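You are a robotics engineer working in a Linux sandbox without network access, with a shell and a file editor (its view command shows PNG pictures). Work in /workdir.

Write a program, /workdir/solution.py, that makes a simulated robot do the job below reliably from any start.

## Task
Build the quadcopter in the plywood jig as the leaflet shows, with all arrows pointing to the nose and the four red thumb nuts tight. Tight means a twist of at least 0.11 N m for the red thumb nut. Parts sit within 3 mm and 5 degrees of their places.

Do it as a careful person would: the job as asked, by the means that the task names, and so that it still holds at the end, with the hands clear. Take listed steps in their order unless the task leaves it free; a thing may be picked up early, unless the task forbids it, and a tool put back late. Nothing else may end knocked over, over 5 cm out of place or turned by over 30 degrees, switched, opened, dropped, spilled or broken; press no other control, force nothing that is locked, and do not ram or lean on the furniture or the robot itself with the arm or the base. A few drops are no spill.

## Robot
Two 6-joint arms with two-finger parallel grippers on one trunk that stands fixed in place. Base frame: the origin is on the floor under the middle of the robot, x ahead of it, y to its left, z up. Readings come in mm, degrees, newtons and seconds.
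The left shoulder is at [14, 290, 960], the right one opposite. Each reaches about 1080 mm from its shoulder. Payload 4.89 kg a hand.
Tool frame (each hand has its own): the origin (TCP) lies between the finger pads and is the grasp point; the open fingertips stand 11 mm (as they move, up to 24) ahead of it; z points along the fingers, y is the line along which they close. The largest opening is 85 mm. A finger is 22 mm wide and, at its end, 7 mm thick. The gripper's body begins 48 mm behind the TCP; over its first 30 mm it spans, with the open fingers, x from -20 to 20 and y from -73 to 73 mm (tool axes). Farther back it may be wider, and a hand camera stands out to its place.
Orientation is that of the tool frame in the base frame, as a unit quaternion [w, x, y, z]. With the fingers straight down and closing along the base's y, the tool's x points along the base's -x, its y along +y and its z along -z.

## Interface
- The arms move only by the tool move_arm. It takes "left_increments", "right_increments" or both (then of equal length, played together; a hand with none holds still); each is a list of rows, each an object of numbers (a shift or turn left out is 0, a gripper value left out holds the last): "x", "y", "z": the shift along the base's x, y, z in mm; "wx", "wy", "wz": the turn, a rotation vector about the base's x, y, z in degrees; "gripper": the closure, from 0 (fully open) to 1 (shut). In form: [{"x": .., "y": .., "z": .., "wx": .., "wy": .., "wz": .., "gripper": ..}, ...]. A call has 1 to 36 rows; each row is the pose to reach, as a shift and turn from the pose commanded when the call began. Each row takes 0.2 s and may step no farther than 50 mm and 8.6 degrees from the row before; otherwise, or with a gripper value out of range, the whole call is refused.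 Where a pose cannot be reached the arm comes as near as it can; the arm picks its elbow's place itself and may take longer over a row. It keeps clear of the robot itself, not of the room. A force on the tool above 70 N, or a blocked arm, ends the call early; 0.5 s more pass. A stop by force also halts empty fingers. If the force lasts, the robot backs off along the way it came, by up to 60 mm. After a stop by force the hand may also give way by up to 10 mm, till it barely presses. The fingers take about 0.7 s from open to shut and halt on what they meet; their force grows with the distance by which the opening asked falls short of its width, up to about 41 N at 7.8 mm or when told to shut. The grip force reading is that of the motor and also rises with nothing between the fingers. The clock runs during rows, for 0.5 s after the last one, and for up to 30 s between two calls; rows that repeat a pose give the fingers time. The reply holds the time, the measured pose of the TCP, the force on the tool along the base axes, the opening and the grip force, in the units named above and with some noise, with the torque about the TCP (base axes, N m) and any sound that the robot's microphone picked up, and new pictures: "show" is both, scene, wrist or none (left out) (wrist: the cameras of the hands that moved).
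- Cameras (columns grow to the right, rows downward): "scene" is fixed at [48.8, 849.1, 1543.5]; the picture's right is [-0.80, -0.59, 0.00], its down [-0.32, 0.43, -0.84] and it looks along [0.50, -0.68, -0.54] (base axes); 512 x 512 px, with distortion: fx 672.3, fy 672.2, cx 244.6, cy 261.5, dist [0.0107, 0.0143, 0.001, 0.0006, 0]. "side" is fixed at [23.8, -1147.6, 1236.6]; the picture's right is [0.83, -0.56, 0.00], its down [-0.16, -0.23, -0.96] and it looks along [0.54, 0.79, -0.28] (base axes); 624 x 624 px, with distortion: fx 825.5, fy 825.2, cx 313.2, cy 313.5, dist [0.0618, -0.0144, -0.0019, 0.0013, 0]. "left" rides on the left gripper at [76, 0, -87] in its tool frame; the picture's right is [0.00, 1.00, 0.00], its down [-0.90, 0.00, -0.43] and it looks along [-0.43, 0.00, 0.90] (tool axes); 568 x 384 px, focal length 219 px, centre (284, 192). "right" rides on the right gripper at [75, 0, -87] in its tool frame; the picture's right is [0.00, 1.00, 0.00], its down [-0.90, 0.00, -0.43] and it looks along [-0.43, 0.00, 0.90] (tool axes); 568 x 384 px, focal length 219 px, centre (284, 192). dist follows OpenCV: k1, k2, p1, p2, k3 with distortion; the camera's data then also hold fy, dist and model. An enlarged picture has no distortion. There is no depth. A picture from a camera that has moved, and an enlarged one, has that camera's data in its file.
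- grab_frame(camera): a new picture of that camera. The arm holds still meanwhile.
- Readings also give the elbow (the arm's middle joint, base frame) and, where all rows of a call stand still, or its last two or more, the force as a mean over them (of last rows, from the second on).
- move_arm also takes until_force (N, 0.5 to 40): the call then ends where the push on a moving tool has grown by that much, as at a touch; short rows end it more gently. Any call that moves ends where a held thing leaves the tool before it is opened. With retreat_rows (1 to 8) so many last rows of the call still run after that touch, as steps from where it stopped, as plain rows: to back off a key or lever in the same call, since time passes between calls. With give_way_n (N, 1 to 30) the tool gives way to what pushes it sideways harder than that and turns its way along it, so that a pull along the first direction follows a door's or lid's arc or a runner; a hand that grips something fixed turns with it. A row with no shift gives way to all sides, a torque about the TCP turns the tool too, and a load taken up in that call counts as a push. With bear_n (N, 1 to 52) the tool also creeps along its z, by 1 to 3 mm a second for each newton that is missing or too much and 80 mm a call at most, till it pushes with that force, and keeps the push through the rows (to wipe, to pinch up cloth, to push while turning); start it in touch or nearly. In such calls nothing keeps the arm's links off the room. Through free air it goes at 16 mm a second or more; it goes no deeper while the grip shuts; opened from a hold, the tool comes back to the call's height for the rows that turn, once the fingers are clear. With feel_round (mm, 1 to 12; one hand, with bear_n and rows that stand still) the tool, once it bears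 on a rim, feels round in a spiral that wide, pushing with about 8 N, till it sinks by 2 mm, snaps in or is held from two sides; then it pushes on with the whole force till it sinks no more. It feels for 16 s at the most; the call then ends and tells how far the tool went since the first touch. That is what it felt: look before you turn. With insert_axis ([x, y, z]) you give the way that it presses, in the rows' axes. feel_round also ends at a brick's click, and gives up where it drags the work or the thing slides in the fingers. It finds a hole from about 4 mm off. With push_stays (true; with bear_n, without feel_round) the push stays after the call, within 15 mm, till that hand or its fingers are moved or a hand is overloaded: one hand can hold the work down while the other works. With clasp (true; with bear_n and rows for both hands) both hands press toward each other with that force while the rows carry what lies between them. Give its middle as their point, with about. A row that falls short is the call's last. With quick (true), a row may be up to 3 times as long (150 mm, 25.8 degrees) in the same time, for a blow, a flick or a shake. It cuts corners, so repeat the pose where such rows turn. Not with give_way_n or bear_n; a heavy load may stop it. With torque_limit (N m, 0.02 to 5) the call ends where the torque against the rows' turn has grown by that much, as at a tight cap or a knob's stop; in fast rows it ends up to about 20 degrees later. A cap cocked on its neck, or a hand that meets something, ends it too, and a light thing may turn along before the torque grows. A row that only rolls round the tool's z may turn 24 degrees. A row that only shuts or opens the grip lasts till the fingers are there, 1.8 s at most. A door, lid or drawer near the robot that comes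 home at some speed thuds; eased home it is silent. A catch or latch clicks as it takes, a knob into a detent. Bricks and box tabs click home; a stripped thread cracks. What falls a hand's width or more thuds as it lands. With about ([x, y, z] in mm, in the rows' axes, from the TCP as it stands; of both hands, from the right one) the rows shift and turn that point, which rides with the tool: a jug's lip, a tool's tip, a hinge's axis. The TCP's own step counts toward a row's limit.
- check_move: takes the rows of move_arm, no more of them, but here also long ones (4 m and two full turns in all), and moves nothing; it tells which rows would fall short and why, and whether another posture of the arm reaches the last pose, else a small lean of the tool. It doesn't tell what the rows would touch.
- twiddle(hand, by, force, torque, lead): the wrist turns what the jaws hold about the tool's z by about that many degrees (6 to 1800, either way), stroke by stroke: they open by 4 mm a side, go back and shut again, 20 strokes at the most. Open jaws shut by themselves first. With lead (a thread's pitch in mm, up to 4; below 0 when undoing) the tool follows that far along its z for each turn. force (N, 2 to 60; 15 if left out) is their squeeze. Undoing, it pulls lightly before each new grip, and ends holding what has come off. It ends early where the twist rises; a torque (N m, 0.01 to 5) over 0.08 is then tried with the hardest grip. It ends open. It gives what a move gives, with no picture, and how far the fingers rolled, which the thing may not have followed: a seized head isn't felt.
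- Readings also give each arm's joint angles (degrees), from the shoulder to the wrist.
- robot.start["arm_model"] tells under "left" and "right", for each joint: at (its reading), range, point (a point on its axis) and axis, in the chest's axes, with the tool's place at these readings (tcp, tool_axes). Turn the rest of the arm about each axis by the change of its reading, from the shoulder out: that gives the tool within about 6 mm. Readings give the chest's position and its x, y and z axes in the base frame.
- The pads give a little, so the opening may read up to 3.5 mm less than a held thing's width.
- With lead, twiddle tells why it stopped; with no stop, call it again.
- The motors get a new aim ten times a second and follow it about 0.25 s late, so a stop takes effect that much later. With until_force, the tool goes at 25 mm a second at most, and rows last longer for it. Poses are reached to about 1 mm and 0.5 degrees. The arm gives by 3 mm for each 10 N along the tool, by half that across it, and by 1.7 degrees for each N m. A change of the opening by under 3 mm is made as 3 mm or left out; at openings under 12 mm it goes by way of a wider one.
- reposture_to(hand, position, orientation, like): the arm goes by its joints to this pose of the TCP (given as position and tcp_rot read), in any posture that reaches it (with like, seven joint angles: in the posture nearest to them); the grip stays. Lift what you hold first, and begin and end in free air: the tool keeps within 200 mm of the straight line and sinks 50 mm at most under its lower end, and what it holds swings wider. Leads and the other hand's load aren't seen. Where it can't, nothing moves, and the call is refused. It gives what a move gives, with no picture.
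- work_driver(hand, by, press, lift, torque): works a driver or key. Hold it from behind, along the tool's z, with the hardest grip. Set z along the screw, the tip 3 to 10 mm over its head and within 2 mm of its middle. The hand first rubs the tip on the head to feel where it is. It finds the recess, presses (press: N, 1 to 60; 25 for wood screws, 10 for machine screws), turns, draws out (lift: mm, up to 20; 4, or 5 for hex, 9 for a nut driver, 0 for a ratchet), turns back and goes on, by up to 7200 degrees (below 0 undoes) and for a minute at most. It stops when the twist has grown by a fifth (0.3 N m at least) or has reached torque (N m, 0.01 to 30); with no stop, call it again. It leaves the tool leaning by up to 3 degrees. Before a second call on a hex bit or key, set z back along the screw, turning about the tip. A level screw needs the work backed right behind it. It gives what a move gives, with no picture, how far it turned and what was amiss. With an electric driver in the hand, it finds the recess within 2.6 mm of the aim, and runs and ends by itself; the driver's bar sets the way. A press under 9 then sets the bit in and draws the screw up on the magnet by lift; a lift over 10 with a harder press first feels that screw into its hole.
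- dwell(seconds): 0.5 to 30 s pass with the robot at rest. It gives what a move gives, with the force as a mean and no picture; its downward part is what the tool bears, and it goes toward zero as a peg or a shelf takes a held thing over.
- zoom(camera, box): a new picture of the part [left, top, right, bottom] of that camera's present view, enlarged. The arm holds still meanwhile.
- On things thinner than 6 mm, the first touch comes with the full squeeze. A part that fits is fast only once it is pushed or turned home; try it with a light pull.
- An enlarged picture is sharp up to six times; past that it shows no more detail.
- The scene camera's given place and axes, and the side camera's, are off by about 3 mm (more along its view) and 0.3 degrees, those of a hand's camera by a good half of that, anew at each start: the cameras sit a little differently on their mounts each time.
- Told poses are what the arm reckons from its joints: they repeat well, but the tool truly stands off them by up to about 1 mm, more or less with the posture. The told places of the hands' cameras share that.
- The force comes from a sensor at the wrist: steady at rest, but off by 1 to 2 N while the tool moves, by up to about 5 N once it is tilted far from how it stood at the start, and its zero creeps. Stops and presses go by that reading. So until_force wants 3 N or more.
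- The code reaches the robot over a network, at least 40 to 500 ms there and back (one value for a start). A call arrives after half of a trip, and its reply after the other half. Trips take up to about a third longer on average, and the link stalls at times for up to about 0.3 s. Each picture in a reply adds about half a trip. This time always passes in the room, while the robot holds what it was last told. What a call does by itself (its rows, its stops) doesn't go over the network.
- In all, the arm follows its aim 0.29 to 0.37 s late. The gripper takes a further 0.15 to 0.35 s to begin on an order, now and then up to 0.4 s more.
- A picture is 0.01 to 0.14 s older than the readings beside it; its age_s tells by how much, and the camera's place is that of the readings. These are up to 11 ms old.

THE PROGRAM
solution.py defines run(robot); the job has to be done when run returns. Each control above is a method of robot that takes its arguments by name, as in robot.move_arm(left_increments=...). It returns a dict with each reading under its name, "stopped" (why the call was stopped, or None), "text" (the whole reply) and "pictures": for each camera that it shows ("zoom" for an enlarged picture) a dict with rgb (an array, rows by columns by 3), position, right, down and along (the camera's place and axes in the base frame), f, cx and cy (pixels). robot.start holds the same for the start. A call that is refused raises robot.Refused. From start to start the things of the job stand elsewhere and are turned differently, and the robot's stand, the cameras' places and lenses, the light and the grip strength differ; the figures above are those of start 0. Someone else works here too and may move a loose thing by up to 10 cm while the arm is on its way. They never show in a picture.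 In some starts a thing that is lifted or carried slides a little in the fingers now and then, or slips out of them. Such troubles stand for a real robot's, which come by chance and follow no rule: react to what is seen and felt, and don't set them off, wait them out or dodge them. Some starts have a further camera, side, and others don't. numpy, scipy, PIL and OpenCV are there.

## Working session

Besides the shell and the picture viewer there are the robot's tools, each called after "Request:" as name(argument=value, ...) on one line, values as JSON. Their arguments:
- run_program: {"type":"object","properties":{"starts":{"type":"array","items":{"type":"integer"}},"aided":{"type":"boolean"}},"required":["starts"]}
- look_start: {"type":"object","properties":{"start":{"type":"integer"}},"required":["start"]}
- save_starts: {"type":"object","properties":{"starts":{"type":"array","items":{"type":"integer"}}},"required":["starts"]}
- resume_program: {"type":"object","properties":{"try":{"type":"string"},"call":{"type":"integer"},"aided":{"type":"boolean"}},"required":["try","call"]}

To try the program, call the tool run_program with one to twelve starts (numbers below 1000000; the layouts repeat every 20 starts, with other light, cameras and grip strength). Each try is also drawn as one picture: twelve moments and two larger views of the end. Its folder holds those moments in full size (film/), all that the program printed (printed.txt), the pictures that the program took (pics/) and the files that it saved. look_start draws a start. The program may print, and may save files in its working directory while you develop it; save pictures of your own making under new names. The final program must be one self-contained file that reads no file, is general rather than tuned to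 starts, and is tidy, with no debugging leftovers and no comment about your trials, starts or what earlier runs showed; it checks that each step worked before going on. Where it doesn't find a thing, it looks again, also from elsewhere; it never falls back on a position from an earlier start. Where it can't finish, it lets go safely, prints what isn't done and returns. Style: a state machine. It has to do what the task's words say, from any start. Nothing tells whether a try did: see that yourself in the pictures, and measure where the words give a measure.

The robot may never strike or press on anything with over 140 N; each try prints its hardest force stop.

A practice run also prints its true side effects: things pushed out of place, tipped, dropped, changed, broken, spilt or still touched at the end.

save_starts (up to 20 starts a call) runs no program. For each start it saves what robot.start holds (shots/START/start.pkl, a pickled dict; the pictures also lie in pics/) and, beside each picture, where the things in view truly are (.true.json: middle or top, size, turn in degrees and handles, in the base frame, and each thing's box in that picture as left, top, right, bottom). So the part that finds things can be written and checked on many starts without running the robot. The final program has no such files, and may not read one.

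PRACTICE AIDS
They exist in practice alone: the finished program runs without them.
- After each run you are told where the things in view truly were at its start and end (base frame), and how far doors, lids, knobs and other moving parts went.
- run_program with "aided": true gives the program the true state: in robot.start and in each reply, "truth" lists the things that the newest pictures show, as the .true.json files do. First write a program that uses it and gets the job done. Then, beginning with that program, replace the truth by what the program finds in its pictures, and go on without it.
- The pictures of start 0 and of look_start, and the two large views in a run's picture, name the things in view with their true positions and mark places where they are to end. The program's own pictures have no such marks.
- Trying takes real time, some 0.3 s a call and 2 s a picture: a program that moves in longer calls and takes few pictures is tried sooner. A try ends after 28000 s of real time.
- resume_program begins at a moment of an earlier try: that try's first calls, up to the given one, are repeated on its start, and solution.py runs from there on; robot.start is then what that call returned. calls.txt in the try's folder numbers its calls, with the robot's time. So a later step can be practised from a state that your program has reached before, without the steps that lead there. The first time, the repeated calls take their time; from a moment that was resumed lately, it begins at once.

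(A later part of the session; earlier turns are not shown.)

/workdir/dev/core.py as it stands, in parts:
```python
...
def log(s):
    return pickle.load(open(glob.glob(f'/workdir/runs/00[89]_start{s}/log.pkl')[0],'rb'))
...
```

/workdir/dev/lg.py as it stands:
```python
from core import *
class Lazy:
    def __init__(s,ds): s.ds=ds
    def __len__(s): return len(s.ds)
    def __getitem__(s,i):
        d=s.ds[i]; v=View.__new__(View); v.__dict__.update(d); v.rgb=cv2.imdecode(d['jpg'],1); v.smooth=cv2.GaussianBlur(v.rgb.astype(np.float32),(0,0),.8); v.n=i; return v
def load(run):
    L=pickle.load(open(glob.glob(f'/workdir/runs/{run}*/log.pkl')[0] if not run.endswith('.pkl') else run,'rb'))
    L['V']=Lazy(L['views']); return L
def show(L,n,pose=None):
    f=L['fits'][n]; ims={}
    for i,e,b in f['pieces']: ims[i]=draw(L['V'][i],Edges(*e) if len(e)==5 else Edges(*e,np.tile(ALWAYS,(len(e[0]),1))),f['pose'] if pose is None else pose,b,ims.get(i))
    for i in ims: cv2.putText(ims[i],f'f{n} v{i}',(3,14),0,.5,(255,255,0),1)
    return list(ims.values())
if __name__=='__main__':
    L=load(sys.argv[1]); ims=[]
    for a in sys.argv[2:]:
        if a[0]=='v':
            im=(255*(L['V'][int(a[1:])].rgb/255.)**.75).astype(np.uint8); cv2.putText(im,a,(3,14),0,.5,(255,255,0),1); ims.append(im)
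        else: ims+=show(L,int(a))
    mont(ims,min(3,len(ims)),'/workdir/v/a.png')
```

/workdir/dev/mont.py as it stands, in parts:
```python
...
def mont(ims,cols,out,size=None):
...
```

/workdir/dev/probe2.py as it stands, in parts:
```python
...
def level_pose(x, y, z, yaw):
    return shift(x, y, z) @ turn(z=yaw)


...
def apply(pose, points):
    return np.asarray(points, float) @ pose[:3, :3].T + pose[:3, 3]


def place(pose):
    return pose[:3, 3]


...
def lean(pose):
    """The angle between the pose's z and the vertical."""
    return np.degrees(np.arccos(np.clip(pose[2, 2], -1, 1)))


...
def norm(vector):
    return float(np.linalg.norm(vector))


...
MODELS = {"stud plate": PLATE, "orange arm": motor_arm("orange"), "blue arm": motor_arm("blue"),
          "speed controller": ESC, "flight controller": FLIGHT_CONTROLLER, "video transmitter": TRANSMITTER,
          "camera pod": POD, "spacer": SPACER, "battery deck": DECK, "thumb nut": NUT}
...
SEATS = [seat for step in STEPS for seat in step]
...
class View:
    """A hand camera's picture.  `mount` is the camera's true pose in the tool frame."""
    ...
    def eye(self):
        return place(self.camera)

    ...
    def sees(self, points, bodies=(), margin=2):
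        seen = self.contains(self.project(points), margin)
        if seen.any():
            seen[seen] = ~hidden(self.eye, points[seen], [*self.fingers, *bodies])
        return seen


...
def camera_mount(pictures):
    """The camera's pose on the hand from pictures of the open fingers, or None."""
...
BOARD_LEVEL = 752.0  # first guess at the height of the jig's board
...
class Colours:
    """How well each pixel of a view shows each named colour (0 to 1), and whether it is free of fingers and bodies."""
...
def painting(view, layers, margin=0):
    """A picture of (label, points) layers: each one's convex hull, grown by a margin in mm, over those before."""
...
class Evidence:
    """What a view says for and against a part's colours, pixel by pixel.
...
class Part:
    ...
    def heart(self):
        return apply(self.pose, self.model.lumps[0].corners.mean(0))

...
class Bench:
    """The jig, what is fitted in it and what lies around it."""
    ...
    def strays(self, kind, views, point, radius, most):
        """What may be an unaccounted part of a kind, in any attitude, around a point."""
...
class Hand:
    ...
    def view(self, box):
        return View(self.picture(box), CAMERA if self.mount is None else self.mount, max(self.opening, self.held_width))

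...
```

```bash
cd /workdir && cat dev/t83.py; echo ======; cat dev/t67.py; echo ======; cat dev/core.py; echo ======; cat dev/footer.py; echo =====; cat dev/mk.sh; ls src; nproc
```

```text
from lg import *
import json,os,re
def pack(v): return dict(jpg=cv2.imencode('.png',v.rgb)[1],camera=v.camera,tool=v.tool,focal=v.focal,centre=v.centre,fingers=v.fingers)
out=[]
for f in sorted(glob.glob('/workdir/runs/02[1-4]_start*/log.pkl')):
    if 'identify' not in open(os.path.dirname(f)+'/debug.txt').read(): continue
    L=load(f)
    for s in L.get('strays',[]):
        if s['radius']!=50 or len(s['views'])<1: continue
        vs=[L['V'][i] for i in s['views']]
        T=[t for n,ts in L['truth'] if s['call']-6<=n<=s['call'] for t in ts if t['name']=='red thumb nut']
        seen=[]
        for t in T[::-1]:
            c=np.array(t['centre'])
            if any(norm(c-q)<5 for q in seen) or c[2]>790: continue
            seen.append(c)
            if sum(v.sees(c[None],margin=25)[0] for v in vs)>=min(2,len(vs)) and norm((c-s['point'])[:2])<40:
                out.append(dict(tag=f"{f.split('/')[-2]}:{s['call']}",views=[pack(v) for v in vs],point=c,tilt=t['tilt'],level=s['state']['jig'][2,3]-BOARD_THICKNESS,jig=s['state']['jig'],asked=s['kind']))
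                print(out[-1]['tag'],s['kind'],len(vs),c,t['tilt'],[round(lean(p)) for _,p in s['found']])
def pic(f):
    j=json.load(open(f)); j['rgb']=cv2.imread(f[:-5]+'.png')[...,::-1].copy(); return j
for run,items in {119:[((411,413,415),0),((446,448,450),0),((481,483,485),0),((429,431,433),90)],101:[((409,411,413),0),((463,465,467),0)],108:[((366,368,370),180)],117:[((323,325,327),0),((359,361,363),0)]}.items():
    d=glob.glob(f'/workdir/runs/02[56]_start{run}')[0]
    calls=[l.split() for l in open(d+'/calls.txt') if l.strip()]
    Z=dict(zip([int(c[0]) for c in calls if c[3]=='zoom'],sorted(glob.glob(d+'/pics/*_zoom.json'))))
    mounts={'left':camera_mount([pic(Z[3]),pic(Z[4])]),'right':camera_mount([pic(Z[21]),pic(Z[22])])}
    for cs,tilt in items:
        if not all(c in Z for c in cs): print('skip',run,cs); continue
        best=None
        for side,m in mounts.items():
            vs=[View(pic(Z[c]),m,85) for c in cs]
            A=np.zeros((3,3)); b=np.zeros(3)
            for v in vs:
                red=(Colours(v)['red']>0.5).astype(np.uint8); n,lab,st,cen=cv2.connectedComponentsWithStats(red)
                k=1+np.argmin([norm(c-PICTURE_SIZE/2)+1e4*(a<200) for c,a in zip(cen[1:],st[1:,4])])
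                r=unit(v.rays(cen[k])); P=np.eye(3)-np.outer(r,r); A+=P; b+=P@v.eye
            p=np.linalg.solve(A,b)
            e=sum(fit_edges(open_gripper_edges(),vs[0].tool,[vs[0]],(.01,)*6,(.3,)).support for _ in [0])
            res=fit_edges(NUT.edges,shift(*p-[0,0,7.5]),vs,(2,2,2,.1,.1,1),(3,2,1.5,1,.6,.4)).support
            if best is None or res>best[0]: best=res,side,vs,p
        res,side,vs,p=best
        out.append(dict(tag=f'{run}:{cs[0]}',views=[pack(v) for v in vs],point=p,tilt=tilt,level=740.,jig=None,asked='thumb nut')); print(out[-1]['tag'],side,p,tilt,round(res,2))
pickle.dump(out,open('/workdir/dev/nutends.pkl','wb'))
======
# collect identify cases of round parts
from t61 import *
C=[]
for r in (21,22,24,25,29,33):
    L=load(f'021_start{r}'); seen=[]
    for s in L['strays']:
        if s['radius']<100 and s['kind'] in('thumb nut','spacer') and s['found'] and s['found'][0][0]>.5:
            c=apply(s['found'][0][1],CENTRE[s['kind']])
            if any(norm(c-x)<10 for x in seen): continue
            seen.append(c); C.append(dict(run=r,s=s,views=[L['views'][i] for i in s['views']],c=c))
pickle.dump(C,open('round.pkl','wb'))
for kind in('thumb nut','spacer'):
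    ims=[]
    for k,x in enumerate(C):
        if x['s']['kind']!=kind: continue
        V=Lazy(x['views'])
        for i in range(3):
            if i>=len(V): ims.append(np.zeros((150,150,3),np.uint8)); continue
            v=V[i]; p=v.project(x['c']); r=(15 if 'nut' in kind else 24)*v.focal/v.depth(x['c']); q=75/r
            im=cv2.warpAffine((255*(v.rgb/255.)**.6).astype(np.uint8),np.array([[q,0,75-q*p[0]],[0,q,75-q*p[1]]]),(150,150),flags=cv2.INTER_AREA)
            if not i: cv2.putText(im,f"{k} {x['run']}:{x['s']['call']} {lean(x['s']['found'][0][1]):.0f}",(3,14),0,.45,(255,255,0),1)
            if i==1: cv2.putText(im,f"{x['s']['found'][0][0]:.2f}",(3,14),0,.45,(255,255,0),1)
            ims.append(im)
    mont(ims,9,f'/workdir/v/{kind[0]}.png')
======
import glob,pickle,sys,time
sys.path.insert(0,'/workdir/dev'); sys.path.insert(0,'/workdir')
for _f in sorted(glob.glob('/workdir/src/*.py')): exec(compile(open(_f).read(),_f,'exec'))
np.set_printoptions(precision=2, suppress=True, linewidth=170)
from mont import mont
from truth_list import truth
def log(s):
    return pickle.load(open(glob.glob(f'/workdir/runs/00[89]_start{s}/log.pkl')[0],'rb'))
def mount_from(c): 
    m=turn(*c[3:])@CAMERA; m[:3,3]=place(CAMERA)+c[:3]; return m
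def draw(view,edges,pose,bodies=(),im=None,reach=0.4,k=1):
    im=cv2.resize((255*(view.rgb/255.)**0.75).astype(np.uint8),None,fx=k,fy=k,interpolation=cv2.INTER_CUBIC) if im is None else im
    l,_,n,w=match_edges(view,edges,pose,reach,bodies)
    if len(l):
        P=apply(pose,l); e=abs(((P-view.eye)*n).sum(1))
        for p,ok in zip((view.project(P)+.5)*k-.5,(w>.2)&(e<.25)):
            cv2.circle(im,(int(p[0]*16),int(p[1]*16)),14,(0,255,0) if ok else (255,0,255),-1,cv2.LINE_AA,4)
    return im
JIGS={0:(785,-20,180),1:(785,130,180),2:(785,130,180),3:(785,130,180),4:(785,-20,180),5:(785,30,180),6:(715,176,135),7:(835,130,180),8:(785,-20,180),9:(785,80,180),10:(785,80,180),11:(785,130,180),12:(835,-20,180),13:(785,80,180),14:(785,80,180),15:(712,179,135),16:(785,30,180),17:(785,30,180),18:(785,80,180),19:(835,80,180)}
MT=pickle.load(open('/workdir/dev/mounts.pkl','rb'))
NAME={'stud plate':'stud plate','orange motor arm':'orange arm','blue motor arm':'blue arm','speed controller':'speed controller','flight controller':'flight controller','video transmitter':'video transmitter','camera pod':'camera pod','frame spacer':'spacer','battery deck':'battery deck','red thumb nut':'thumb nut'}
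CENTRE={'stud plate':(0,0,24.5),'orange arm':(90.8,0,14.6),'blue arm':(90.8,0,14.6),'speed controller':(-5.3,0,5.3),'flight controller':(0,0,4.5),'video transmitter':(-17.5,0,15.6),'camera pod':(5.5,0,12.3),'spacer':(0,0,15),'battery deck':(0,0,2.5),'thumb nut':(0,0,6)}
def true_pose(t):
    k=NAME[t['name']]
    return k,level_pose(*t['centre'],t['yaw']-(0 if 'arm' in k else 90))@shift(*(-np.array(CENTRE[k])))
def survey(s): return [View(l['pic'],MT[s,l['hand']],85) for l in log(s) if l['name']=='survey']
======

# ================= development only =================
import pickle as _pk, sys as _sys, time as _time, traceback as _tb, re as _re, resource as _res
np.set_printoptions(precision=2, suppress=True, linewidth=200)
_LOG = dict(views=[], fits=[], truth=[], states=[])
_CUR = dict(b=None, t=0, n=0, state='', start=None)
_F = []
def _p(*a):
    if not _F: _F.append(open('debug.txt', 'w'))
    print(f"[{_CUR['n']:3d} {_CUR['t']:4.0f}]", *a, file=_F[0], flush=True)
class _Robot:
    def __init__(s, r): s._r = r; s.start = r.start; s.Refused = r.Refused
    def __getattr__(s, name):
        f = getattr(s._r, name)
        def call(**kw):
            try: rep = f(**kw)
            except s.Refused as e: _p('REFUSED', name, str(e)[:300]); raise
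            _CUR['n'] += 1; _CUR['t'] = rep.get('t', _CUR['t']); _CUR['rep'] = rep
            if 'truth' in rep: _LOG['truth'].append((_CUR['n'], rep['truth']))
            h = _CUR['b'].hand.side; opts = {k: v for k, v in kw.items() if 'increments' not in k}
            txt = rep['text']
            if name == 'twiddle' or (name == 'move_arm' and (opts or rep['stopped'])) or name == 'dwell':
                _p('   ', name, opts, 'pos', rep[h + '_position'], 'F', rep[h + '_force'], 'T', rep[h + '_ft_torque'], 'w', rep[h + '_width'], '|', (rep['stopped'] or '')[:(18 if 'as was asked' in (rep['stopped'] or '') else 300)], len(kw.get(h + '_increments', [])))
            lines = [l for l in txt.split('\n') if not l.startswith(('t:', 'left_', 'right_', 'chest', 'left joints', 'right joints')) and l != rep['stopped']]
            if name != 'zoom' and lines: _p('      text', ' / '.join(lines)[:400])
            if name == 'twiddle' and 'fingers rolled' not in rep:
                _p('NOKEY', list(rep)); rep['fingers rolled'] = float(_re.search(r'rolled: (-?[\d.]+)', txt).group(1))
            return rep
        return call
_view = Hand.view
def _hview(self, box):
    v = _view(self, box); v.n = len(_LOG['views'])
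    _LOG['views'].append(dict(jpg=cv2.imencode('.png', v.rgb)[1], camera=v.camera, tool=v.tool, focal=v.focal, centre=v.centre, fingers=v.fingers, call=_CUR['n'], state=_CUR['state'], side=self.side))
    return v
Hand.view = _hview
def _note(who, pieces, start, f, spread=None, kw={}, extra=''):
    d = difference(f.pose, start)
    _p(f"    fit#{len(_LOG['fits'])} {who} v{sorted({getattr(v, 'n', -1) for v, _, _ in pieces})} sup {f.support:.2f} n {f.count} d", d, 'at', place(f.pose), extra)
    _LOG['fits'].append(dict(who=who, pieces=[(getattr(v, 'n', -1), tuple(e), b) for v, e, b in pieces], start=start, pose=f.pose, spread=spread, kw=kw, kind=getattr(_CUR['b'].part, 'kind', None)))
_fit = fit_pieces
def fit_pieces(pieces, pose, spread, reaches, *a, **k):
    f = _fit(pieces, pose, spread, reaches, *a, **k)
    fr = _sys._getframe(1); names = []
    while fr and len(names) < 5: names.append(fr.f_code.co_name); fr = fr.f_back
    who = next(n for n in names if n not in ('fit_edges', '<genexpr>', '<listcomp>'))
    if who in ('approach', 'measure_work', 'find_jig'): _note(who, pieces, pose, f, spread, k)
    return f
_track = track_held
def track_held(model, view, held):
    f, mv = _track(model, view, held); p = shift(*apply(inverse(held), [0, 0, 15]))
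    _note('measure_held', [(view, model.edges, ())], view.tool @ held, f._replace(pose=view.tool @ f.pose), extra=f'MOVED {difference(f.pose @ p, held @ p)[[0, 2, 4]]}' if mv else '')
    return f, mv
_guides = measure_on_guides
def measure_on_guides(model, view, seated, rise, bodies):
    f = _guides(model, view, seated, rise, bodies); _note('check', [(view, model.edges, bodies)], seated, f); return f
_refine = refine
def refine(kind, pose, colours):
    m = _refine(kind, pose, colours)
    if _CUR['state'] == 'approach': _note('refine', [(colours[0].view, MODELS[kind].edges, ())], pose, Fit(m.pose, m.score, 0))
    return m
_stock = Bench.take_stock
def _st(self, sightings, views):
    _stock(self, sightings, views)
    _p('    stock: missing', dict(self.missing()), 'weak', [(p.kind, round(p.score, 2), self.local(p.middle).round().tolist()) for p in self.loose if p.score < .62], 'v', [v.n for v in views])
Bench.take_stock = _st
_NAMES = {'orange arm': 'orange motor arm', 'blue arm': 'blue motor arm', 'spacer': 'frame spacer', 'thumb nut': 'red thumb nut'}
_CENTRE={'stud plate':(0,0,24.5),'orange arm':(90.8,0,14.6),'blue arm':(90.8,0,14.6),'speed controller':(-5.3,0,5.3),'flight controller':(0,0,4.5),'video transmitter':(-17.5,0,15.6),'camera pod':(5.5,0,12.3),'spacer':(0,0,15),'battery deck':(0,0,2.5),'thumb nut':(0,0,6)}
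def _vs(p):
    c = apply(p.pose, _CENTRE[p.kind]); T = [t for t in _CUR['rep'].get('truth', []) if t['name'] == _NAMES.get(p.kind, p.kind)]
    s = f"{p.score:.2f} at {_CUR['b'].bench.local(c).round()} lean {lean(p.pose):.0f}"
    if T:
        t = min(T, key=lambda t: norm(np.array(t['centre']) - c)); s += f" err {(c - t['centre']).round(1)} true tilt {t['tilt']}"
    return s
_strays = Bench.strays
def _str(self, kind, views, point, radius, most):
    t = _time.process_time(); r = _strays(self, kind, views, point, radius, most)
    _p('    strays', kind, 'v', [v.n for v in views], f'{_time.process_time() - t:.0f}s', ' | '.join(map(_vs, r[:3])))
    _LOG.setdefault('strays', []).append(dict(call=_CUR['n'], kind=kind, views=[v.n for v in views], point=point, radius=radius, found=[(p.score, p.pose) for p in r], state=_state(_CUR['b'])))
    return r
Bench.strays = _str
_identify = Bench.identify
def _idf(self, stray, views):
    r = _identify(self, stray, views); _p('    identify', r and _vs(r)); return r
Bench.identify = _idf
_attitude_score = attitude_score
def attitude_score(kind, evidence, pose):
    r = _attitude_score(kind, evidence, pose)
    if _CUR['state'] == 'approach': _p('    attitude', round(r, 2), 'v', evidence[0].view.n)
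    return r
def _state(self):
    b = self.bench
    return dict(call=_CUR['n'], jig=b.jig, plate=b.plate, leaflet=b.leaflet, trays=b.trays, loose=[(p.kind, p.pose, p.score) for p in b.loose], fallen=[p.fallen for p in b.loose],
                 fitted=[SEATS.index(s) for s in b.fitted], mounts={h: v.mount for h, v in self.hands.items()}, side=self.hand.side, parked=set(self.parked))
_shut = Hand.shut_on
def _so(self, *a):
    r = _shut(self, *a); _p('    shut', self.opening, 'for', a[0]); return r
Hand.shut_on = _so
_short = Builder.short
def _sh(self):
    if _CUR.get('short') != _CUR['n']: _p('    SHORT', self.part.kind, difference(self.hand.pose @ self.held, self.goal()), 'rise', round(self.seat.rise, 1))
    _CUR['short'] = _CUR['n']; return _short(self)
Builder.short = _sh
def _wrap(name):
    f = getattr(Builder, name)
    def g(self, *a):
        _CUR['state'] = name
        if name == 'choose':
            b = self.bench
            _LOG['states'].append(_state(self))
            if len(b.fitted) >= _STOP: return self.finish
        elif name == 'approach':
            q = self.plan; _p('==', self.part.kind, 'to', place(self.seat.pose) if self.seat else f'spot {self.bench.local(place(q.goal)).round()}', q.side, 'tilt', q.grasp.tilt, 'open', q.grasp.opening, f'cost {q.cost:.1f} score {self.part.score:.2f}', self.bench.local(self.part.middle).round(), *([q.grasp.grip, f'lean {lean(q.start):.0f}>{lean(q.goal):.0f} tool {180 - lean(q.start @ q.grasp.pose):.0f}>{180 - lean(q.goal @ q.grasp.pose):.0f}'] if self.part.fallen else []))
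        else: _p(name, *a)
        if name == 'approach': _LOG.setdefault('plans', []).append(dict(call=_CUR['n'], kind=self.part.kind, start=q.start, goal=q.goal, grasp=q.grasp.pose, opening=q.grasp.opening, side=q.side))
        r = f(self, *a)
        if name == 'grasp': _p('    width', self.hand.opening)
        return r
    g.__name__ = name
    setattr(Builder, name, g)
def run(robot):
    for n in _STATE_NAMES.split():
        if hasattr(Builder, n): _wrap(n)
    b = _CUR['b'] = Builder(_Robot(robot)); t0 = _time.time()
    m = _re.search(r'start(\d+)', __import__('os').getcwd()); _CUR['start'] = int(m.group(1)) if m else None; _p('START', _CUR['start'], __import__('os').getcwd())
    try:
        if _RESUME:
            st = [s for s in _pk.load(open(_RESUME[0], 'rb'))['states'] if s['call'] == _RESUME[1]][-1]
            B = b.bench = Bench(st['jig']); B.plate, B.leaflet, B.trays = st['plate'], st['leaflet'], st['trays']
            B.loose = [Part(*x) for x in st['loose']]; B.fitted = [SEATS[i] for i in st['fitted']]
            for h in b.hands: b.hands[h].mount = st['mounts'][h]
            b.hand = b.hands[st['side']]; b.parked = st['parked']; b.find_jig = b.choose; _CUR['n'] = _RESUME[1]
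        b.run()
    except Exception: print(_tb.format_exc()[-600:]); _p(_tb.format_exc())
    _pk.dump(_LOG, open('log.pkl', 'wb'))
    _p('END fitted', len(b.bench.fitted) if b.bench else None, 'real', round(_time.time() - t0), 'cpu', round(_time.process_time()), 'MB', _res.getrusage(0).ru_maxrss // 1024)
=====
#!/bin/bash
# usage: mk.sh [stop] [resume-log resume-call]   |   mk.sh final
cd /workdir
python - "$@" <<'P'
import sys,glob
src="\n\n\n".join(open(f).read().strip("\n") for f in sorted(glob.glob('src/*.py')))+"\n"
a=sys.argv[1:]
if a[:1]!=['final']:
    src+=f"\n_STOP={a[0] if a else 99}\n_RESUME={(a[1],int(a[2])) if len(a)>2 else None}\n"
    src+="_STATE_NAMES='find_jig survey search_again search_nearby search_fallen judge choose approach grasp lift align insert tighten release put_down put_back check finish recover back_off give_up'\n"+open('dev/footer.py').read()+''.join(open(f'dev/exp_{e}.py').read() for e in __import__('os').environ.get('EXP','').split())
compile(src,'solution.py','exec'); open('solution.py','w').write(src); print(len(src.split('\n')),'lines')
P
10_geometry.py
20_shapes.py
30_models.py
40_vision.py
45_finding.py
47_fallen.py
50_room.py
55_planning.py
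60_bench.py
70_hand.py
80_builder.py
2
```

```bash
cd /workdir/dev && cat > t92.py <<'E'
# collect every recorded search for a spacer, with the true places where known
from lg import *
import os
out=[]
for f in sorted(glob.glob('/workdir/runs/0[12]?_start*/log.pkl')):
    t=os.path.dirname(f)+'/debug.txt'
    if not os.path.exists(t) or 'strays spacer' not in open(t).read(): continue
    L=load(f)
    for s in L.get('strays',[]):
        if s['kind']!='spacer' or not s['views'] or 'state' not in s: continue
        T=[(np.array(t['centre']),t.get('tilt')) for n,ts in L['truth'] if s['call']-6<=n<=s['call'] for t in ts if t['name']=='frame spacer']
        out.append(dict(tag=f"{f.split('/')[-2]}:{s['call']}",views=[L['views'][i] for i in s['views']],point=s['point'],radius=s['radius'],state=s['state'],truth=T,found=s['found']))
    print(f,len(out),flush=True)
pickle.dump(out,open('spacers.pkl','wb'))
print(Counter((c['radius'],bool(c['truth'])) for c in out))
E
time python t92.py
```

```text
/workdir/runs/021_start21/log.pkl 41
/workdir/runs/021_start22/log.pkl 43
/workdir/runs/021_start24/log.pkl 51
/workdir/runs/021_start29/log.pkl 79
/workdir/runs/021_start33/log.pkl 121
/workdir/runs/023_start1004/log.pkl 123
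/workdir/runs/023_start1007/log.pkl 125
/workdir/runs/023_start1013/log.pkl 131
/workdir/runs/023_start1015/log.pkl 135
/workdir/runs/024_start1021/log.pkl 141
/workdir/runs/024_start1025/log.pkl 175
/workdir/runs/024_start1030/log.pkl 187
/workdir/runs/024_start1032/log.pkl 189
/workdir/runs/024_start1036/log.pkl 191
/workdir/runs/024_start1039/log.pkl 195
Counter({(50, True): 106, (200, True): 89})
real	0m2.487s
user	0m1.407s
sys	0m1.204s
```

```bash
cd /workdir/dev && cat > t93.py <<'E'
from lg import *
import json
from PIL import Image
mode=sys.argv[1]
_init=Evidence.__init__
def init(self,kind,shades,known):
    _init(self,kind,shades,known)
    if kind=='spacer' and mode!='old':
        width=2*int(float(mode)/2*self.view.focal/(self.view.eye[2]-BOARD_LEVEL))+1
        wide=cv2.morphologyEx(np.uint8(cv2.blur(shades['steel'],(5,5))>0.4),cv2.MORPH_OPEN,cv2.getStructuringElement(cv2.MORPH_ELLIPSE,(width,width)))
        self.pro*=1-cv2.dilate(wide,np.ones((5,5)))
Evidence.__init__=init
def bench(st):
    B=Bench(st['jig']); B.plate,B.leaflet,B.trays=st['plate'],st['leaflet'],st['trays']; B.loose=[Part(*x) for x in st['loose']]; B.fitted=[SEATS[i] for i in st['fitted']]; return B
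def zooms(d):
    calls=[l.split() for l in open(d+'/calls.txt') if l.strip()]
    zs=sorted(glob.glob(d+'/pics/*_zoom.json'),key=lambda p:int(p.split('/')[-1].split('_')[0])); zc=[int(c[0]) for c in calls if c[3]=='zoom']
    return dict(zip(zc,zs))
def pic(f):
    j=json.load(open(f)); j['rgb']=np.array(Image.open(f[:-5]+'.png').convert('RGB')); return j
Z=zooms('/workdir/runs/031_start134'); mount=camera_mount([pic(Z[k]) for k in sorted(Z)[:2]])
B=Bench(level_pose(785,80,752,180)); B.fitted=SEATS[:12]
for cl in ((267,269,271),(282,284,286),(297,299,301)):
    views=[View(pic(Z[k]),mount,85) for k in cl]
    for d in ([0,0,0],[1,0,0],[0,1,0],[2,1,0]):
        print(cl,[(q.heart.round(),round(lean(q.pose)),round(q.score,2)) for q in B.strays('spacer',views,np.array([645.5,-331.1,766.5])+d,50,3)],flush=True)
for sv in ((264,265),(279,280),(294,295)):
    print(sv,[(q.heart.round(),round(lean(q.pose)),round(q.score,2)) for q in B.strays('spacer',[View(pic(Z[k]),mount,85) for k in sv],np.array([650,-250,740.]),200,6)],flush=True)
R=[]
for c in pickle.load(open('spacers.pkl','rb')):
    V=Lazy(c['views']); B=bench(c['state'])
    r=B.strays('spacer',[V[i] for i in range(len(V))],c['point'],c['radius'],3 if c['radius']==50 else 6)
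    R.append([(p.score,p.pose) for p in r])
pickle.dump(R,open(f'spacers_{mode}.pkl','wb'))
E
export OMP_NUM_THREADS=1 OPENBLAS_NUM_THREADS=1; (python t93.py old > /tmp/o_old.txt 2>&1 &); timeout 570 python t93.py 24 > /tmp/o_24.txt 2>&1; cat /tmp/o_old.txt; echo; cat /tmp/o_24.txt; ls spacers_*
```

```text
(267, 269, 271) [(array([ 671., -398.,  769.]), 68, 0.39)]
(267, 269, 271) [(array([ 671., -398.,  776.]), 64, 0.39)]
(267, 269, 271) [(array([ 645., -331.,  755.]), 16, 0.86), (array([ 670., -399.,  776.]), 67, 0.39)]
(267, 269, 271) [(array([ 674., -399.,  771.]), 64, 0.41)]
(282, 284, 286) [(array([ 667., -399.,  781.]), 67, 0.38)]
(282, 284, 286) [(array([ 670., -399.,  775.]), 64, 0.39)]
(282, 284, 286) [(array([ 646., -332.,  755.]), 19, 0.84), (array([ 672., -400.,  775.]), 61, 0.4)]
(282, 284, 286) [(array([ 646., -332.,  755.]), 18, 0.85), (array([ 670., -399.,  777.]), 67, 0.38)]
(297, 299, 301) [(array([ 648., -330.,  755.]), 28, 0.91)]
(297, 299, 301) [(array([ 643., -331.,  754.]), 5, 0.93)]
(297, 299, 301) [(array([ 647., -330.,  755.]), 24, 0.91)]
(297, 299, 301) [(array([ 647., -331.,  755.]), 24, 0.91), (array([ 590., -379.,  806.]), 51, 0.37), (array([ 593., -370.,  829.]), 65, 0.26)]
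(264, 265) [(array([ 646., -331.,  767.]), 23, 0.94), (array([ 756., -379.,  775.]), 73, 0.37), (array([ 654., -387.,  788.]), 75, 0.31)]
(279, 280) [(array([ 645., -331.,  764.]), 19, 0.95), (array([ 759., -381.,  772.]), 69, 0.34), (array([ 734., -375.,  792.]), 69, 0.34), (array([ 595., -392.,  780.]), 78, 0.3)]
(294, 295) [(array([ 593., -286.,  761.]), 74, 0.59), (array([ 592., -307.,  759.]), 72, 0.59), (array([ 597., -367.,  767.]), 70, 0.43), (array([ 630., -365.,  779.]), 64, 0.35), (array([ 628., -350.,  812.]), 63, 0.34)]

(267, 269, 271) [(array([ 647., -331.,  755.]), 23, 0.84)]
(267, 269, 271) [(array([ 641., -332.,  754.]), 2, 0.92)]
(267, 269, 271) [(array([ 644., -332.,  754.]), 8, 0.91)]
(267, 269, 271) [(array([ 645., -333.,  754.]), 12, 0.89)]
(282, 284, 286) [(array([ 644., -331.,  754.]), 12, 0.87)]
(282, 284, 286) [(array([ 643., -332.,  754.]), 5, 0.89)]
(282, 284, 286) [(array([ 647., -331.,  755.]), 21, 0.84)]
(282, 284, 286) [(array([ 645., -330.,  755.]), 16, 0.85)]
(297, 299, 301) [(array([ 646., -333.,  755.]), 19, 0.91)]
(297, 299, 301) [(array([ 646., -333.,  755.]), 20, 0.92)]
(297, 299, 301) [(array([ 648., -330.,  755.]), 26, 0.91)]
(297, 299, 301) [(array([ 647., -331.,  755.]), 24, 0.91)]
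(264, 265) [(array([ 644., -332.,  767.]), 19, 0.93)]
(279, 280) [(array([ 644., -334.,  759.]), 16, 0.96), (array([ 636., -321.,  801.]), 12, 0.77)]
(294, 295) [(array([ 641., -336.,  759.]), 23, 0.9), (array([ 644., -316.,  788.]), 3, 0.83), (array([ 591., -227.,  756.]), 87, 0.72), (array([ 592., -333.,  753.]), 63, 0.66), (array([ 597., -315.,  780.]), 76, 0.58)]
spacers_24.pkl
spacers_old.pkl
```

```bash
cd /workdir/dev && cat > t94.py <<'E'
from lg import *
C=pickle.load(open('spacers.pkl','rb'))
res={m:pickle.load(open(f'spacers_{m}.pkl','rb')) for m in sys.argv[1:]}
def judge(c,r):
    V=Lazy(c['views']); vs=[V[i] for i in range(len(V))]
    fitted=[place(c['state']['plate']@SEATS[i].pose)+[0,0,15] for i in c['state']['fitted'] if SEATS[i].kind=='spacer']
    known=[apply(p,[0,0,15]) for k,p,s in c['state']['loose'] if k=='spacer']+fitted
    T=[t for t,_ in c['truth']]
    want=[t for t in T[::-1] if all(norm(t-k)>9 for k in known) and np.abs((t-c['point'])[:2]).max()<c['radius']-5 and sum(v.sees(t[None],margin=10)[0] for v in vs)>=(2 if c['radius']==50 else 1)]
    tol=5 if c['radius']==50 else 35
    good=[(i,s) for i,(s,p) in enumerate(r) if any(norm(apply(p,[0,0,15])-t)<tol for t in want)]
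    bad=[s for s,p in r if all(norm((apply(p,[0,0,15])-t))>(15 if c['radius']==50 else 45) for t in T)]
    return bool(want),(good[0] if good else None),max(bad,default=0)
J={m:[judge(c,r) for c,r in zip(C,R)] for m,R in res.items()}
for rad in (50,200):
    for m,j in J.items():
        x=[a for a,c in zip(j,C) if c['radius']==rad]
        w=[a for a in x if a[0]]
        print(rad,m,'cases',len(x),'with a spacer',len(w),'first',sum(a[1] is not None and a[1][0]==0 for a in w),'top2',sum(a[1] is not None and a[1][0]<2 for a in w),'>.5',sum(a[1] is not None and a[1][1]>.5 for a in w),'false>.33',sum(a[2]>.33 for a in x),'false>.5',sum(a[2]>.5 for a in x))
ms=list(J)
for k,c in enumerate(C):
    key=[(None if J[m][k][1] is None else min(J[m][k][1][0],2), J[m][k][2]>.5) for m in ms]
    if len(set(key))>1: print(k,c['tag'],c['radius'],[(J[m][k][0],J[m][k][1] and (J[m][k][1][0],round(J[m][k][1][1],2)),round(J[m][k][2],2)) for m in ms])
E
python t94.py old 24
python - <<'E'
s=open('/workdir/dev/t93.py').read()
s=s.replace("        self.pro*=1-cv2.dilate(wide,np.ones((5,5)))","        self.main=self.pro[0].copy(); self.pro*=1-cv2.dilate(wide,np.ones((5,5)))\n    else: self.main=self.pro[0]")
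s=s.replace("Evidence.__init__=init","""Evidence.__init__=init
def overlap(self, pose):
    layers = [(1, apply(pose, lump.corners)) for lump in MODELS[self.kind].lumps]
    inside, near, around = (painting(self.view, layers, margin) for margin in (0, 1.5, 6))
    return np.array([(self.pro[0] * inside).sum(), (self.main * (around - near)).sum()])
Evidence.overlap=overlap""")
s=s.replace("f'spacers_{mode}.pkl'","f'spacers_{mode}b.pkl'")
open('/workdir/dev/t95.py','w').write(s)
E
```

```text
50 old cases 106 with a spacer 39 first 38 top2 38 >.5 37 false>.33 3 false>.5 2
50 24 cases 106 with a spacer 39 first 37 top2 37 >.5 36 false>.33 1 false>.5 0
200 old cases 89 with a spacer 66 first 37 top2 37 >.5 36 false>.33 55 false>.5 32
200 24 cases 89 with a spacer 66 first 38 top2 38 >.5 37 false>.33 39 false>.5 30
14 021_start21:1047 200 [(False, None, 0.65), (False, None, 0)]
32 021_start21:1142 50 [(False, None, 0.54), (False, None, 0)]
119 021_start33:1103 200 [(False, None, 0.56), (False, None, 0.31)]
135 024_start1021:264 200 [(True, None, 0), (True, (0, 0.95), 0)]
142 024_start1025:619 50 [(True, (0, 0.89), 0.32), (True, None, 0)]
194 024_start1039:344 50 [(True, (0, 0.91), 0.63), (True, (0, 0.91), 0)]
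```

```bash
cd /workdir/dev && export OMP_NUM_THREADS=1 OPENBLAS_NUM_THREADS=1; (python t95.py 34 > /tmp/o_34b.txt 2>&1 &); timeout 570 python t95.py 24 > /tmp/o_24b.txt 2>&1; cat /tmp/o_24b.txt; echo; cat /tmp/o_34b.txt; ls spacers_*
```

```text
(267, 269, 271) [(array([ 647., -331.,  755.]), 23, 0.84)]
(267, 269, 271) [(array([ 641., -332.,  754.]), 2, 0.92)]
(267, 269, 271) [(array([ 644., -332.,  754.]), 8, 0.91)]
(267, 269, 271) [(array([ 645., -333.,  754.]), 12, 0.89)]
(282, 284, 286) [(array([ 644., -331.,  754.]), 12, 0.87)]
(282, 284, 286) [(array([ 643., -332.,  754.]), 5, 0.89)]
(282, 284, 286) [(array([ 647., -331.,  755.]), 21, 0.84)]
(282, 284, 286) [(array([ 645., -330.,  755.]), 16, 0.85)]
(297, 299, 301) [(array([ 646., -333.,  755.]), 19, 0.91)]
(297, 299, 301) [(array([ 646., -333.,  755.]), 20, 0.92)]
(297, 299, 301) [(array([ 648., -330.,  755.]), 26, 0.91)]
(297, 299, 301) [(array([ 647., -331.,  755.]), 24, 0.91)]
(264, 265) [(array([ 644., -332.,  767.]), 19, 0.93)]
(279, 280) [(array([ 644., -334.,  759.]), 16, 0.96), (array([ 636., -321.,  801.]), 12, 0.77)]
(294, 295) [(array([ 641., -336.,  759.]), 23, 0.9), (array([ 644., -316.,  788.]), 3, 0.83), (array([ 591., -227.,  756.]), 87, 0.65), (array([ 592., -333.,  753.]), 63, 0.57), (array([ 597., -315.,  780.]), 76, 0.57)]

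(267, 269, 271) [(array([ 647., -331.,  755.]), 23, 0.84)]
(267, 269, 271) [(array([ 641., -332.,  754.]), 2, 0.92)]
(267, 269, 271) [(array([ 644., -332.,  754.]), 8, 0.91)]
(267, 269, 271) [(array([ 645., -333.,  754.]), 12, 0.89)]
(282, 284, 286) [(array([ 644., -331.,  754.]), 12, 0.87)]
(282, 284, 286) [(array([ 643., -332.,  754.]), 5, 0.89)]
(282, 284, 286) [(array([ 647., -331.,  755.]), 21, 0.84)]
(282, 284, 286) [(array([ 645., -330.,  755.]), 16, 0.85)]
(297, 299, 301) [(array([ 646., -333.,  755.]), 19, 0.91)]
(297, 299, 301) [(array([ 646., -333.,  755.]), 20, 0.92), (array([ 582., -333.,  776.]), 63, 0.35)]
(297, 299, 301) [(array([ 648., -330.,  755.]), 26, 0.91)]
(297, 299, 301) [(array([ 647., -331.,  755.]), 24, 0.91)]
(264, 265) [(array([ 644., -332.,  767.]), 19, 0.93)]
(279, 280) [(array([ 644., -334.,  759.]), 16, 0.96), (array([ 636., -321.,  801.]), 12, 0.77)]
(294, 295) [(array([ 641., -336.,  759.]), 23, 0.9), (array([ 644., -316.,  788.]), 3, 0.83), (array([ 592., -307.,  759.]), 72, 0.59), (array([ 597., -322.,  781.]), 73, 0.58), (array([ 593., -334.,  759.]), 69, 0.57)]
spacers_24.pkl
spacers_24b.pkl
spacers_old.pkl
```

```bash
cd /workdir/dev && sleep 20; ls spacers_*; python t94.py old 24 24b 34b; cat > t96.py <<'E'
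from lg import *
C=pickle.load(open('spacers.pkl','rb')); ims=[]
for k in map(int,sys.argv[1:]):
    c=C[k]; V=Lazy(c['views']); print(c['tag'],c['point'],c['truth'][-4:],[(round(s,2),apply(p,[0,0,15]),round(lean(p))) for s,p in c['found']])
    for i in range(len(V)):
        v=V[i]; st=Colours(v)['steel']
        width=2*int(12*v.focal/(v.eye[2]-BOARD_LEVEL))+1
        wide=cv2.dilate(cv2.morphologyEx(np.uint8(cv2.blur(st,(5,5))>0.4),cv2.MORPH_OPEN,cv2.getStructuringElement(cv2.MORPH_ELLIPSE,(width,width))),np.ones((5,5)))
        m=(255*np.dstack([st,st*(1-wide),st*(1-wide)])).astype(np.uint8)
        ims.append(np.vstack([v.rgb,m]))
mont(ims,3,'/workdir/v/b.png')
E
python t96.py 142
```

```text
spacers_24.pkl
spacers_24b.pkl
spacers_34b.pkl
spacers_old.pkl
50 old cases 106 with a spacer 39 first 38 top2 38 >.5 37 false>.33 3 false>.5 2
50 24 cases 106 with a spacer 39 first 37 top2 37 >.5 36 false>.33 1 false>.5 0
50 24b cases 106 with a spacer 39 first 37 top2 37 >.5 36 false>.33 1 false>.5 0
50 34b cases 106 with a spacer 39 first 37 top2 37 >.5 36 false>.33 1 false>.5 0
200 old cases 89 with a spacer 66 first 37 top2 37 >.5 36 false>.33 55 false>.5 32
200 24 cases 89 with a spacer 66 first 38 top2 38 >.5 37 false>.33 39 false>.5 30
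200 24b cases 89 with a spacer 66 first 38 top2 38 >.5 37 false>.33 39 false>.5 30
200 34b cases 89 with a spacer 66 first 38 top2 38 >.5 37 false>.33 42 false>.5 32
14 021_start21:1047 200 [(False, None, 0.65), (False, None, 0), (False, None, 0), (False, None, 0.65)]
32 021_start21:1142 50 [(False, None, 0.54), (False, None, 0), (False, None, 0), (False, None, 0)]
91 021_start33:900 200 [(False, None, 0.46), (False, None, 0), (False, None, 0), (False, None, 0.55)]
119 021_start33:1103 200 [(False, None, 0.56), (False, None, 0.31), (False, None, 0.31), (False, None, 0.5)]
135 024_start1021:264 200 [(True, None, 0), (True, (0, 0.95), 0), (True, (0, 0.95), 0), (True, (0, 0.95), 0)]
142 024_start1025:619 50 [(True, (0, 0.89), 0.32), (True, None, 0), (True, None, 0), (True, None, 0)]
194 024_start1039:344 50 [(True, (0, 0.91), 0.63), (True, (0, 0.91), 0), (True, (0, 0.91), 0), (True, (0, 0.91), 0)]
024_start1025:619 [ 646.26 -352.1   764.64] [(array([737., -10., 776.]), 90), (array([754.,  62., 784.]), 0), (array([ 640., -353.,  755.]), 0), (array([ 971., -265.,  755.]), 0)] [(0.89, array([ 641.85, -352.94,  754.  ]), 3), (0.32, array([ 679.81, -417.7 ,  784.49]), 30), (0.26, array([ 649.79, -422.89,  770.26]), 43)]
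```

View /workdir/v/b.png

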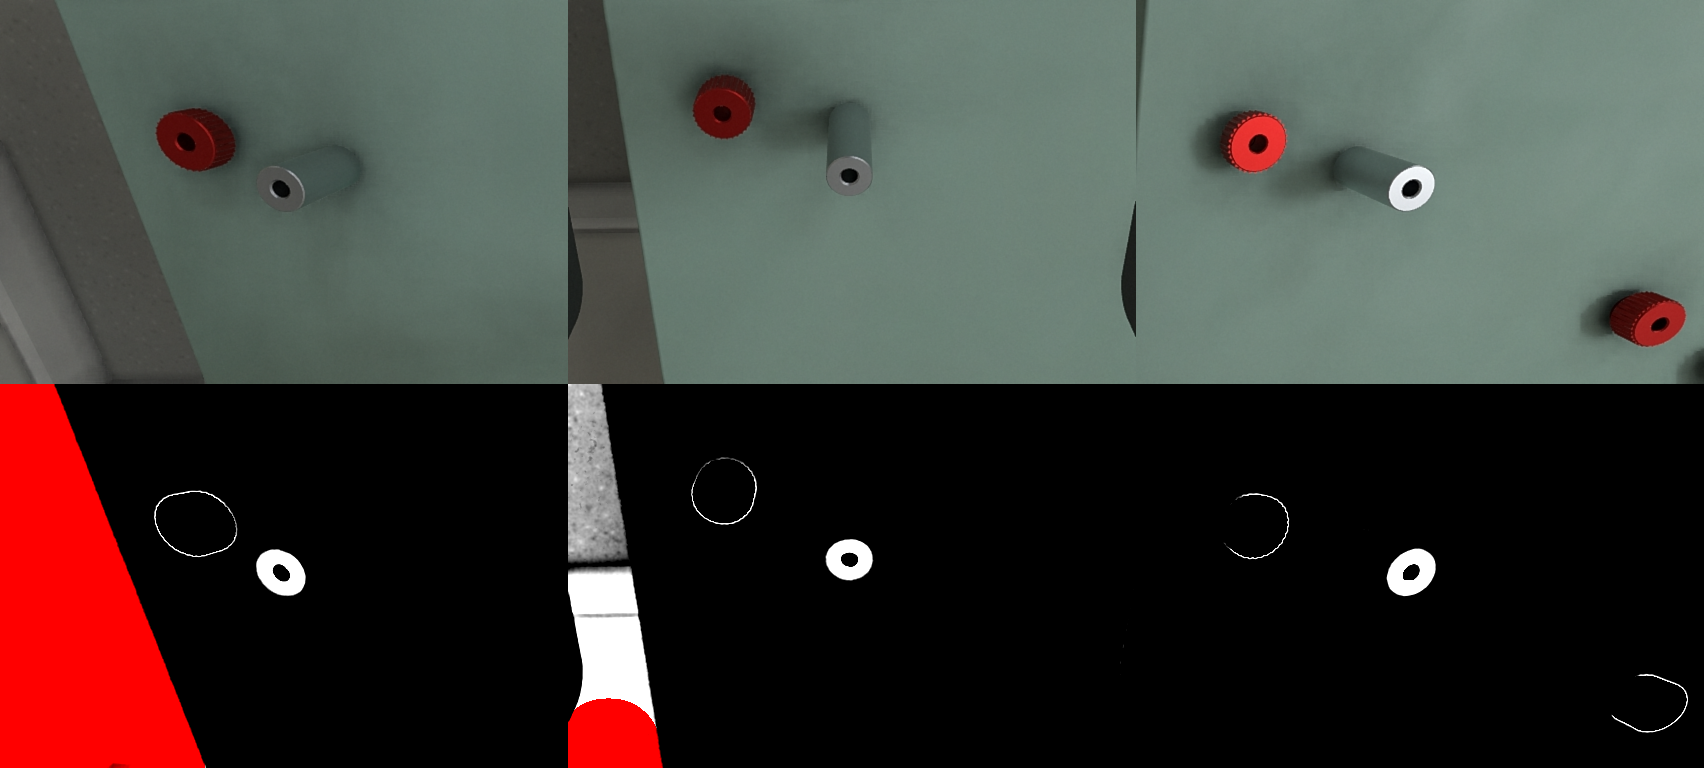

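```bash
cd /workdir/dev && python - <<'E'
s=open('t93.py').read()
s=s.replace("mode=sys.argv[1]\n","""mode=sys.argv[1]; LEASH=float(sys.argv[2])
src=open('/workdir/src/47_fallen.py').read(); src=src[src.index('def find_attitude'):src.index('def polish')]
src=src.replace("merits = (totals - 0.03 * sunk * bounds)","strayed = np.maximum(np.linalg.norm(hearts - heart, axis=1) - LEASH, 0)\\n            merits = (totals - 0.03 * sunk * bounds - 0.2 * strayed * bounds)")
import core; core.LEASH=LEASH; exec(src,core.__dict__)
""")
s=s.replace("f'spacers_{mode}.pkl'","f'spacers_{mode}L{LEASH:.0f}.pkl'")
open('t97.py','w').write(s)
E
export OMP_NUM_THREADS=1 OPENBLAS_NUM_THREADS=1; (python t97.py 24 20 > /tmp/o_24L.txt 2>&1 &); timeout 540 python t97.py old 20 > /tmp/o_oldL.txt 2>&1; sleep 25; cat /tmp/o_oldL.txt; echo; cat /tmp/o_24L.txt; python t94.py old 24 oldL20 24L20
```

```text
(267, 269, 271) [(array([ 641., -332.,  754.]), 3, 0.93)]
(267, 269, 271) [(array([ 643., -332.,  754.]), 8, 0.9)]
(267, 269, 271) [(array([ 642., -333.,  754.]), 5, 0.91), (array([ 687., -385.,  769.]), 54, 0.27)]
(267, 269, 271) [(array([ 645., -332.,  754.]), 15, 0.88), (array([ 688., -385.,  771.]), 52, 0.26)]
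(282, 284, 286) [(array([ 648., -332.,  755.]), 25, 0.83)]
(282, 284, 286) [(array([ 647., -332.,  755.]), 21, 0.84)]
(282, 284, 286) [(array([ 643., -332.,  754.]), 5, 0.89)]
(282, 284, 286) [(array([ 646., -330.,  755.]), 20, 0.84)]
(297, 299, 301) [(array([ 648., -330.,  755.]), 26, 0.92)]
(297, 299, 301) [(array([ 646., -331.,  755.]), 19, 0.92)]
(297, 299, 301) [(array([ 648., -331.,  755.]), 26, 0.92)]
(297, 299, 301) [(array([ 647., -331.,  755.]), 24, 0.91)]
(264, 265) [(array([ 644., -331.,  766.]), 16, 0.94), (array([ 764., -379.,  766.]), 74, 0.4), (array([ 671., -375.,  771.]), 82, 0.3)]
(279, 280) [(array([ 643., -334.,  759.]), 13, 0.96), (array([ 769., -381.,  764.]), 76, 0.42), (array([ 608., -377.,  765.]), 79, 0.35), (array([ 751., -377.,  779.]), 65, 0.34)]
(294, 295) [(array([ 640., -338.,  756.]), 28, 0.92), (array([ 592., -331.,  760.]), 74, 0.6), (array([ 592., -303.,  759.]), 76, 0.59), (array([ 593., -286.,  762.]), 77, 0.59), (array([ 642., -340.,  799.]), 86, 0.29)]

(267, 269, 271) [(array([ 646., -332.,  754.]), 18, 0.87)]
(267, 269, 271) [(array([ 646., -331.,  754.]), 18, 0.87)]
(267, 269, 271) [(array([ 644., -332.,  754.]), 9, 0.89)]
(267, 269, 271) [(array([ 647., -332.,  755.]), 23, 0.85)]
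(282, 284, 286) [(array([ 642., -331.,  754.]), 5, 0.89)]
(282, 284, 286) [(array([ 643., -330.,  755.]), 11, 0.86)]
(282, 284, 286) [(array([ 644., -331.,  755.]), 11, 0.86)]
(282, 284, 286) [(array([ 645., -330.,  755.]), 16, 0.85)]
(297, 299, 301) [(array([ 648., -330.,  755.]), 28, 0.91)]
(297, 299, 301) [(array([ 646., -332.,  755.]), 19, 0.91)]
(297, 299, 301) [(array([ 648., -330.,  755.]), 26, 0.91)]
(297, 299, 301) [(array([ 647., -331.,  755.]), 24, 0.91)]
(264, 265) [(array([ 645., -331.,  765.]), 19, 0.94)]
(279, 280) [(array([ 643., -334.,  759.]), 13, 0.96), (array([ 636., -322.,  796.]), 9, 0.79)]
(294, 295) [(array([ 640., -338.,  757.]), 27, 0.92), (array([ 644., -330.,  783.]), 43, 0.8), (array([ 593., -227.,  763.]), 81, 0.7), (array([ 592., -333.,  754.]), 66, 0.67), (array([ 598., -316.,  783.]), 60, 0.63)]
50 old cases 106 with a spacer 39 first 38 top2 38 >.5 37 false>.33 3 false>.5 2
50 24 cases 106 with a spacer 39 first 37 top2 37 >.5 36 false>.33 1 false>.5 0
50 oldL20 cases 106 with a spacer 39 first 35 top2 35 >.5 35 false>.33 0 false>.5 0
50 24L20 cases 106 with a spacer 39 first 35 top2 35 >.5 35 false>.33 0 false>.5 0
200 old cases 89 with a spacer 66 first 37 top2 37 >.5 36 false>.33 55 false>.5 32
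200 24 cases 89 with a spacer 66 first 38 top2 38 >.5 37 false>.33 39 false>.5 30
200 oldL20 cases 89 with a spacer 66 first 39 top2 39 >.5 37 false>.33 54 false>.5 32
200 24L20 cases 89 with a spacer 66 first 39 top2 39 >.5 37 false>.33 38 false>.5 30
14 021_start21:1047 200 [(False, None, 0.65), (False, None, 0), (False, None, 0.65), (False, None, 0)]
32 021_start21:1142 50 [(False, None, 0.54), (False, None, 0), (False, None, 0.31), (False, None, 0)]
119 021_start33:1103 200 [(False, None, 0.56), (False, None, 0.31), (False, None, 0.59), (False, None, 0)]
135 024_start1021:264 200 [(True, None, 0), (True, (0, 0.95), 0), (True, (0, 0.94), 0), (True, (0, 0.95), 0)]
142 024_start1025:619 50 [(True, (0, 0.89), 0.32), (True, None, 0), (True, None, 0), (True, None, 0)]
183 024_start1030:622 200 [(True, None, 0), (True, None, 0), (True, (0, 0.29), 0), (True, (0, 0.29), 0)]
186 024_start1030:637 50 [(True, (0, 0.3), 0), (True, (0, 0.3), 0), (True, None, 0), (True, None, 0)]
194 024_start1039:344 50 [(True, (0, 0.91), 0.63), (True, (0, 0.91), 0), (True, None, 0), (True, None, 0)]
```

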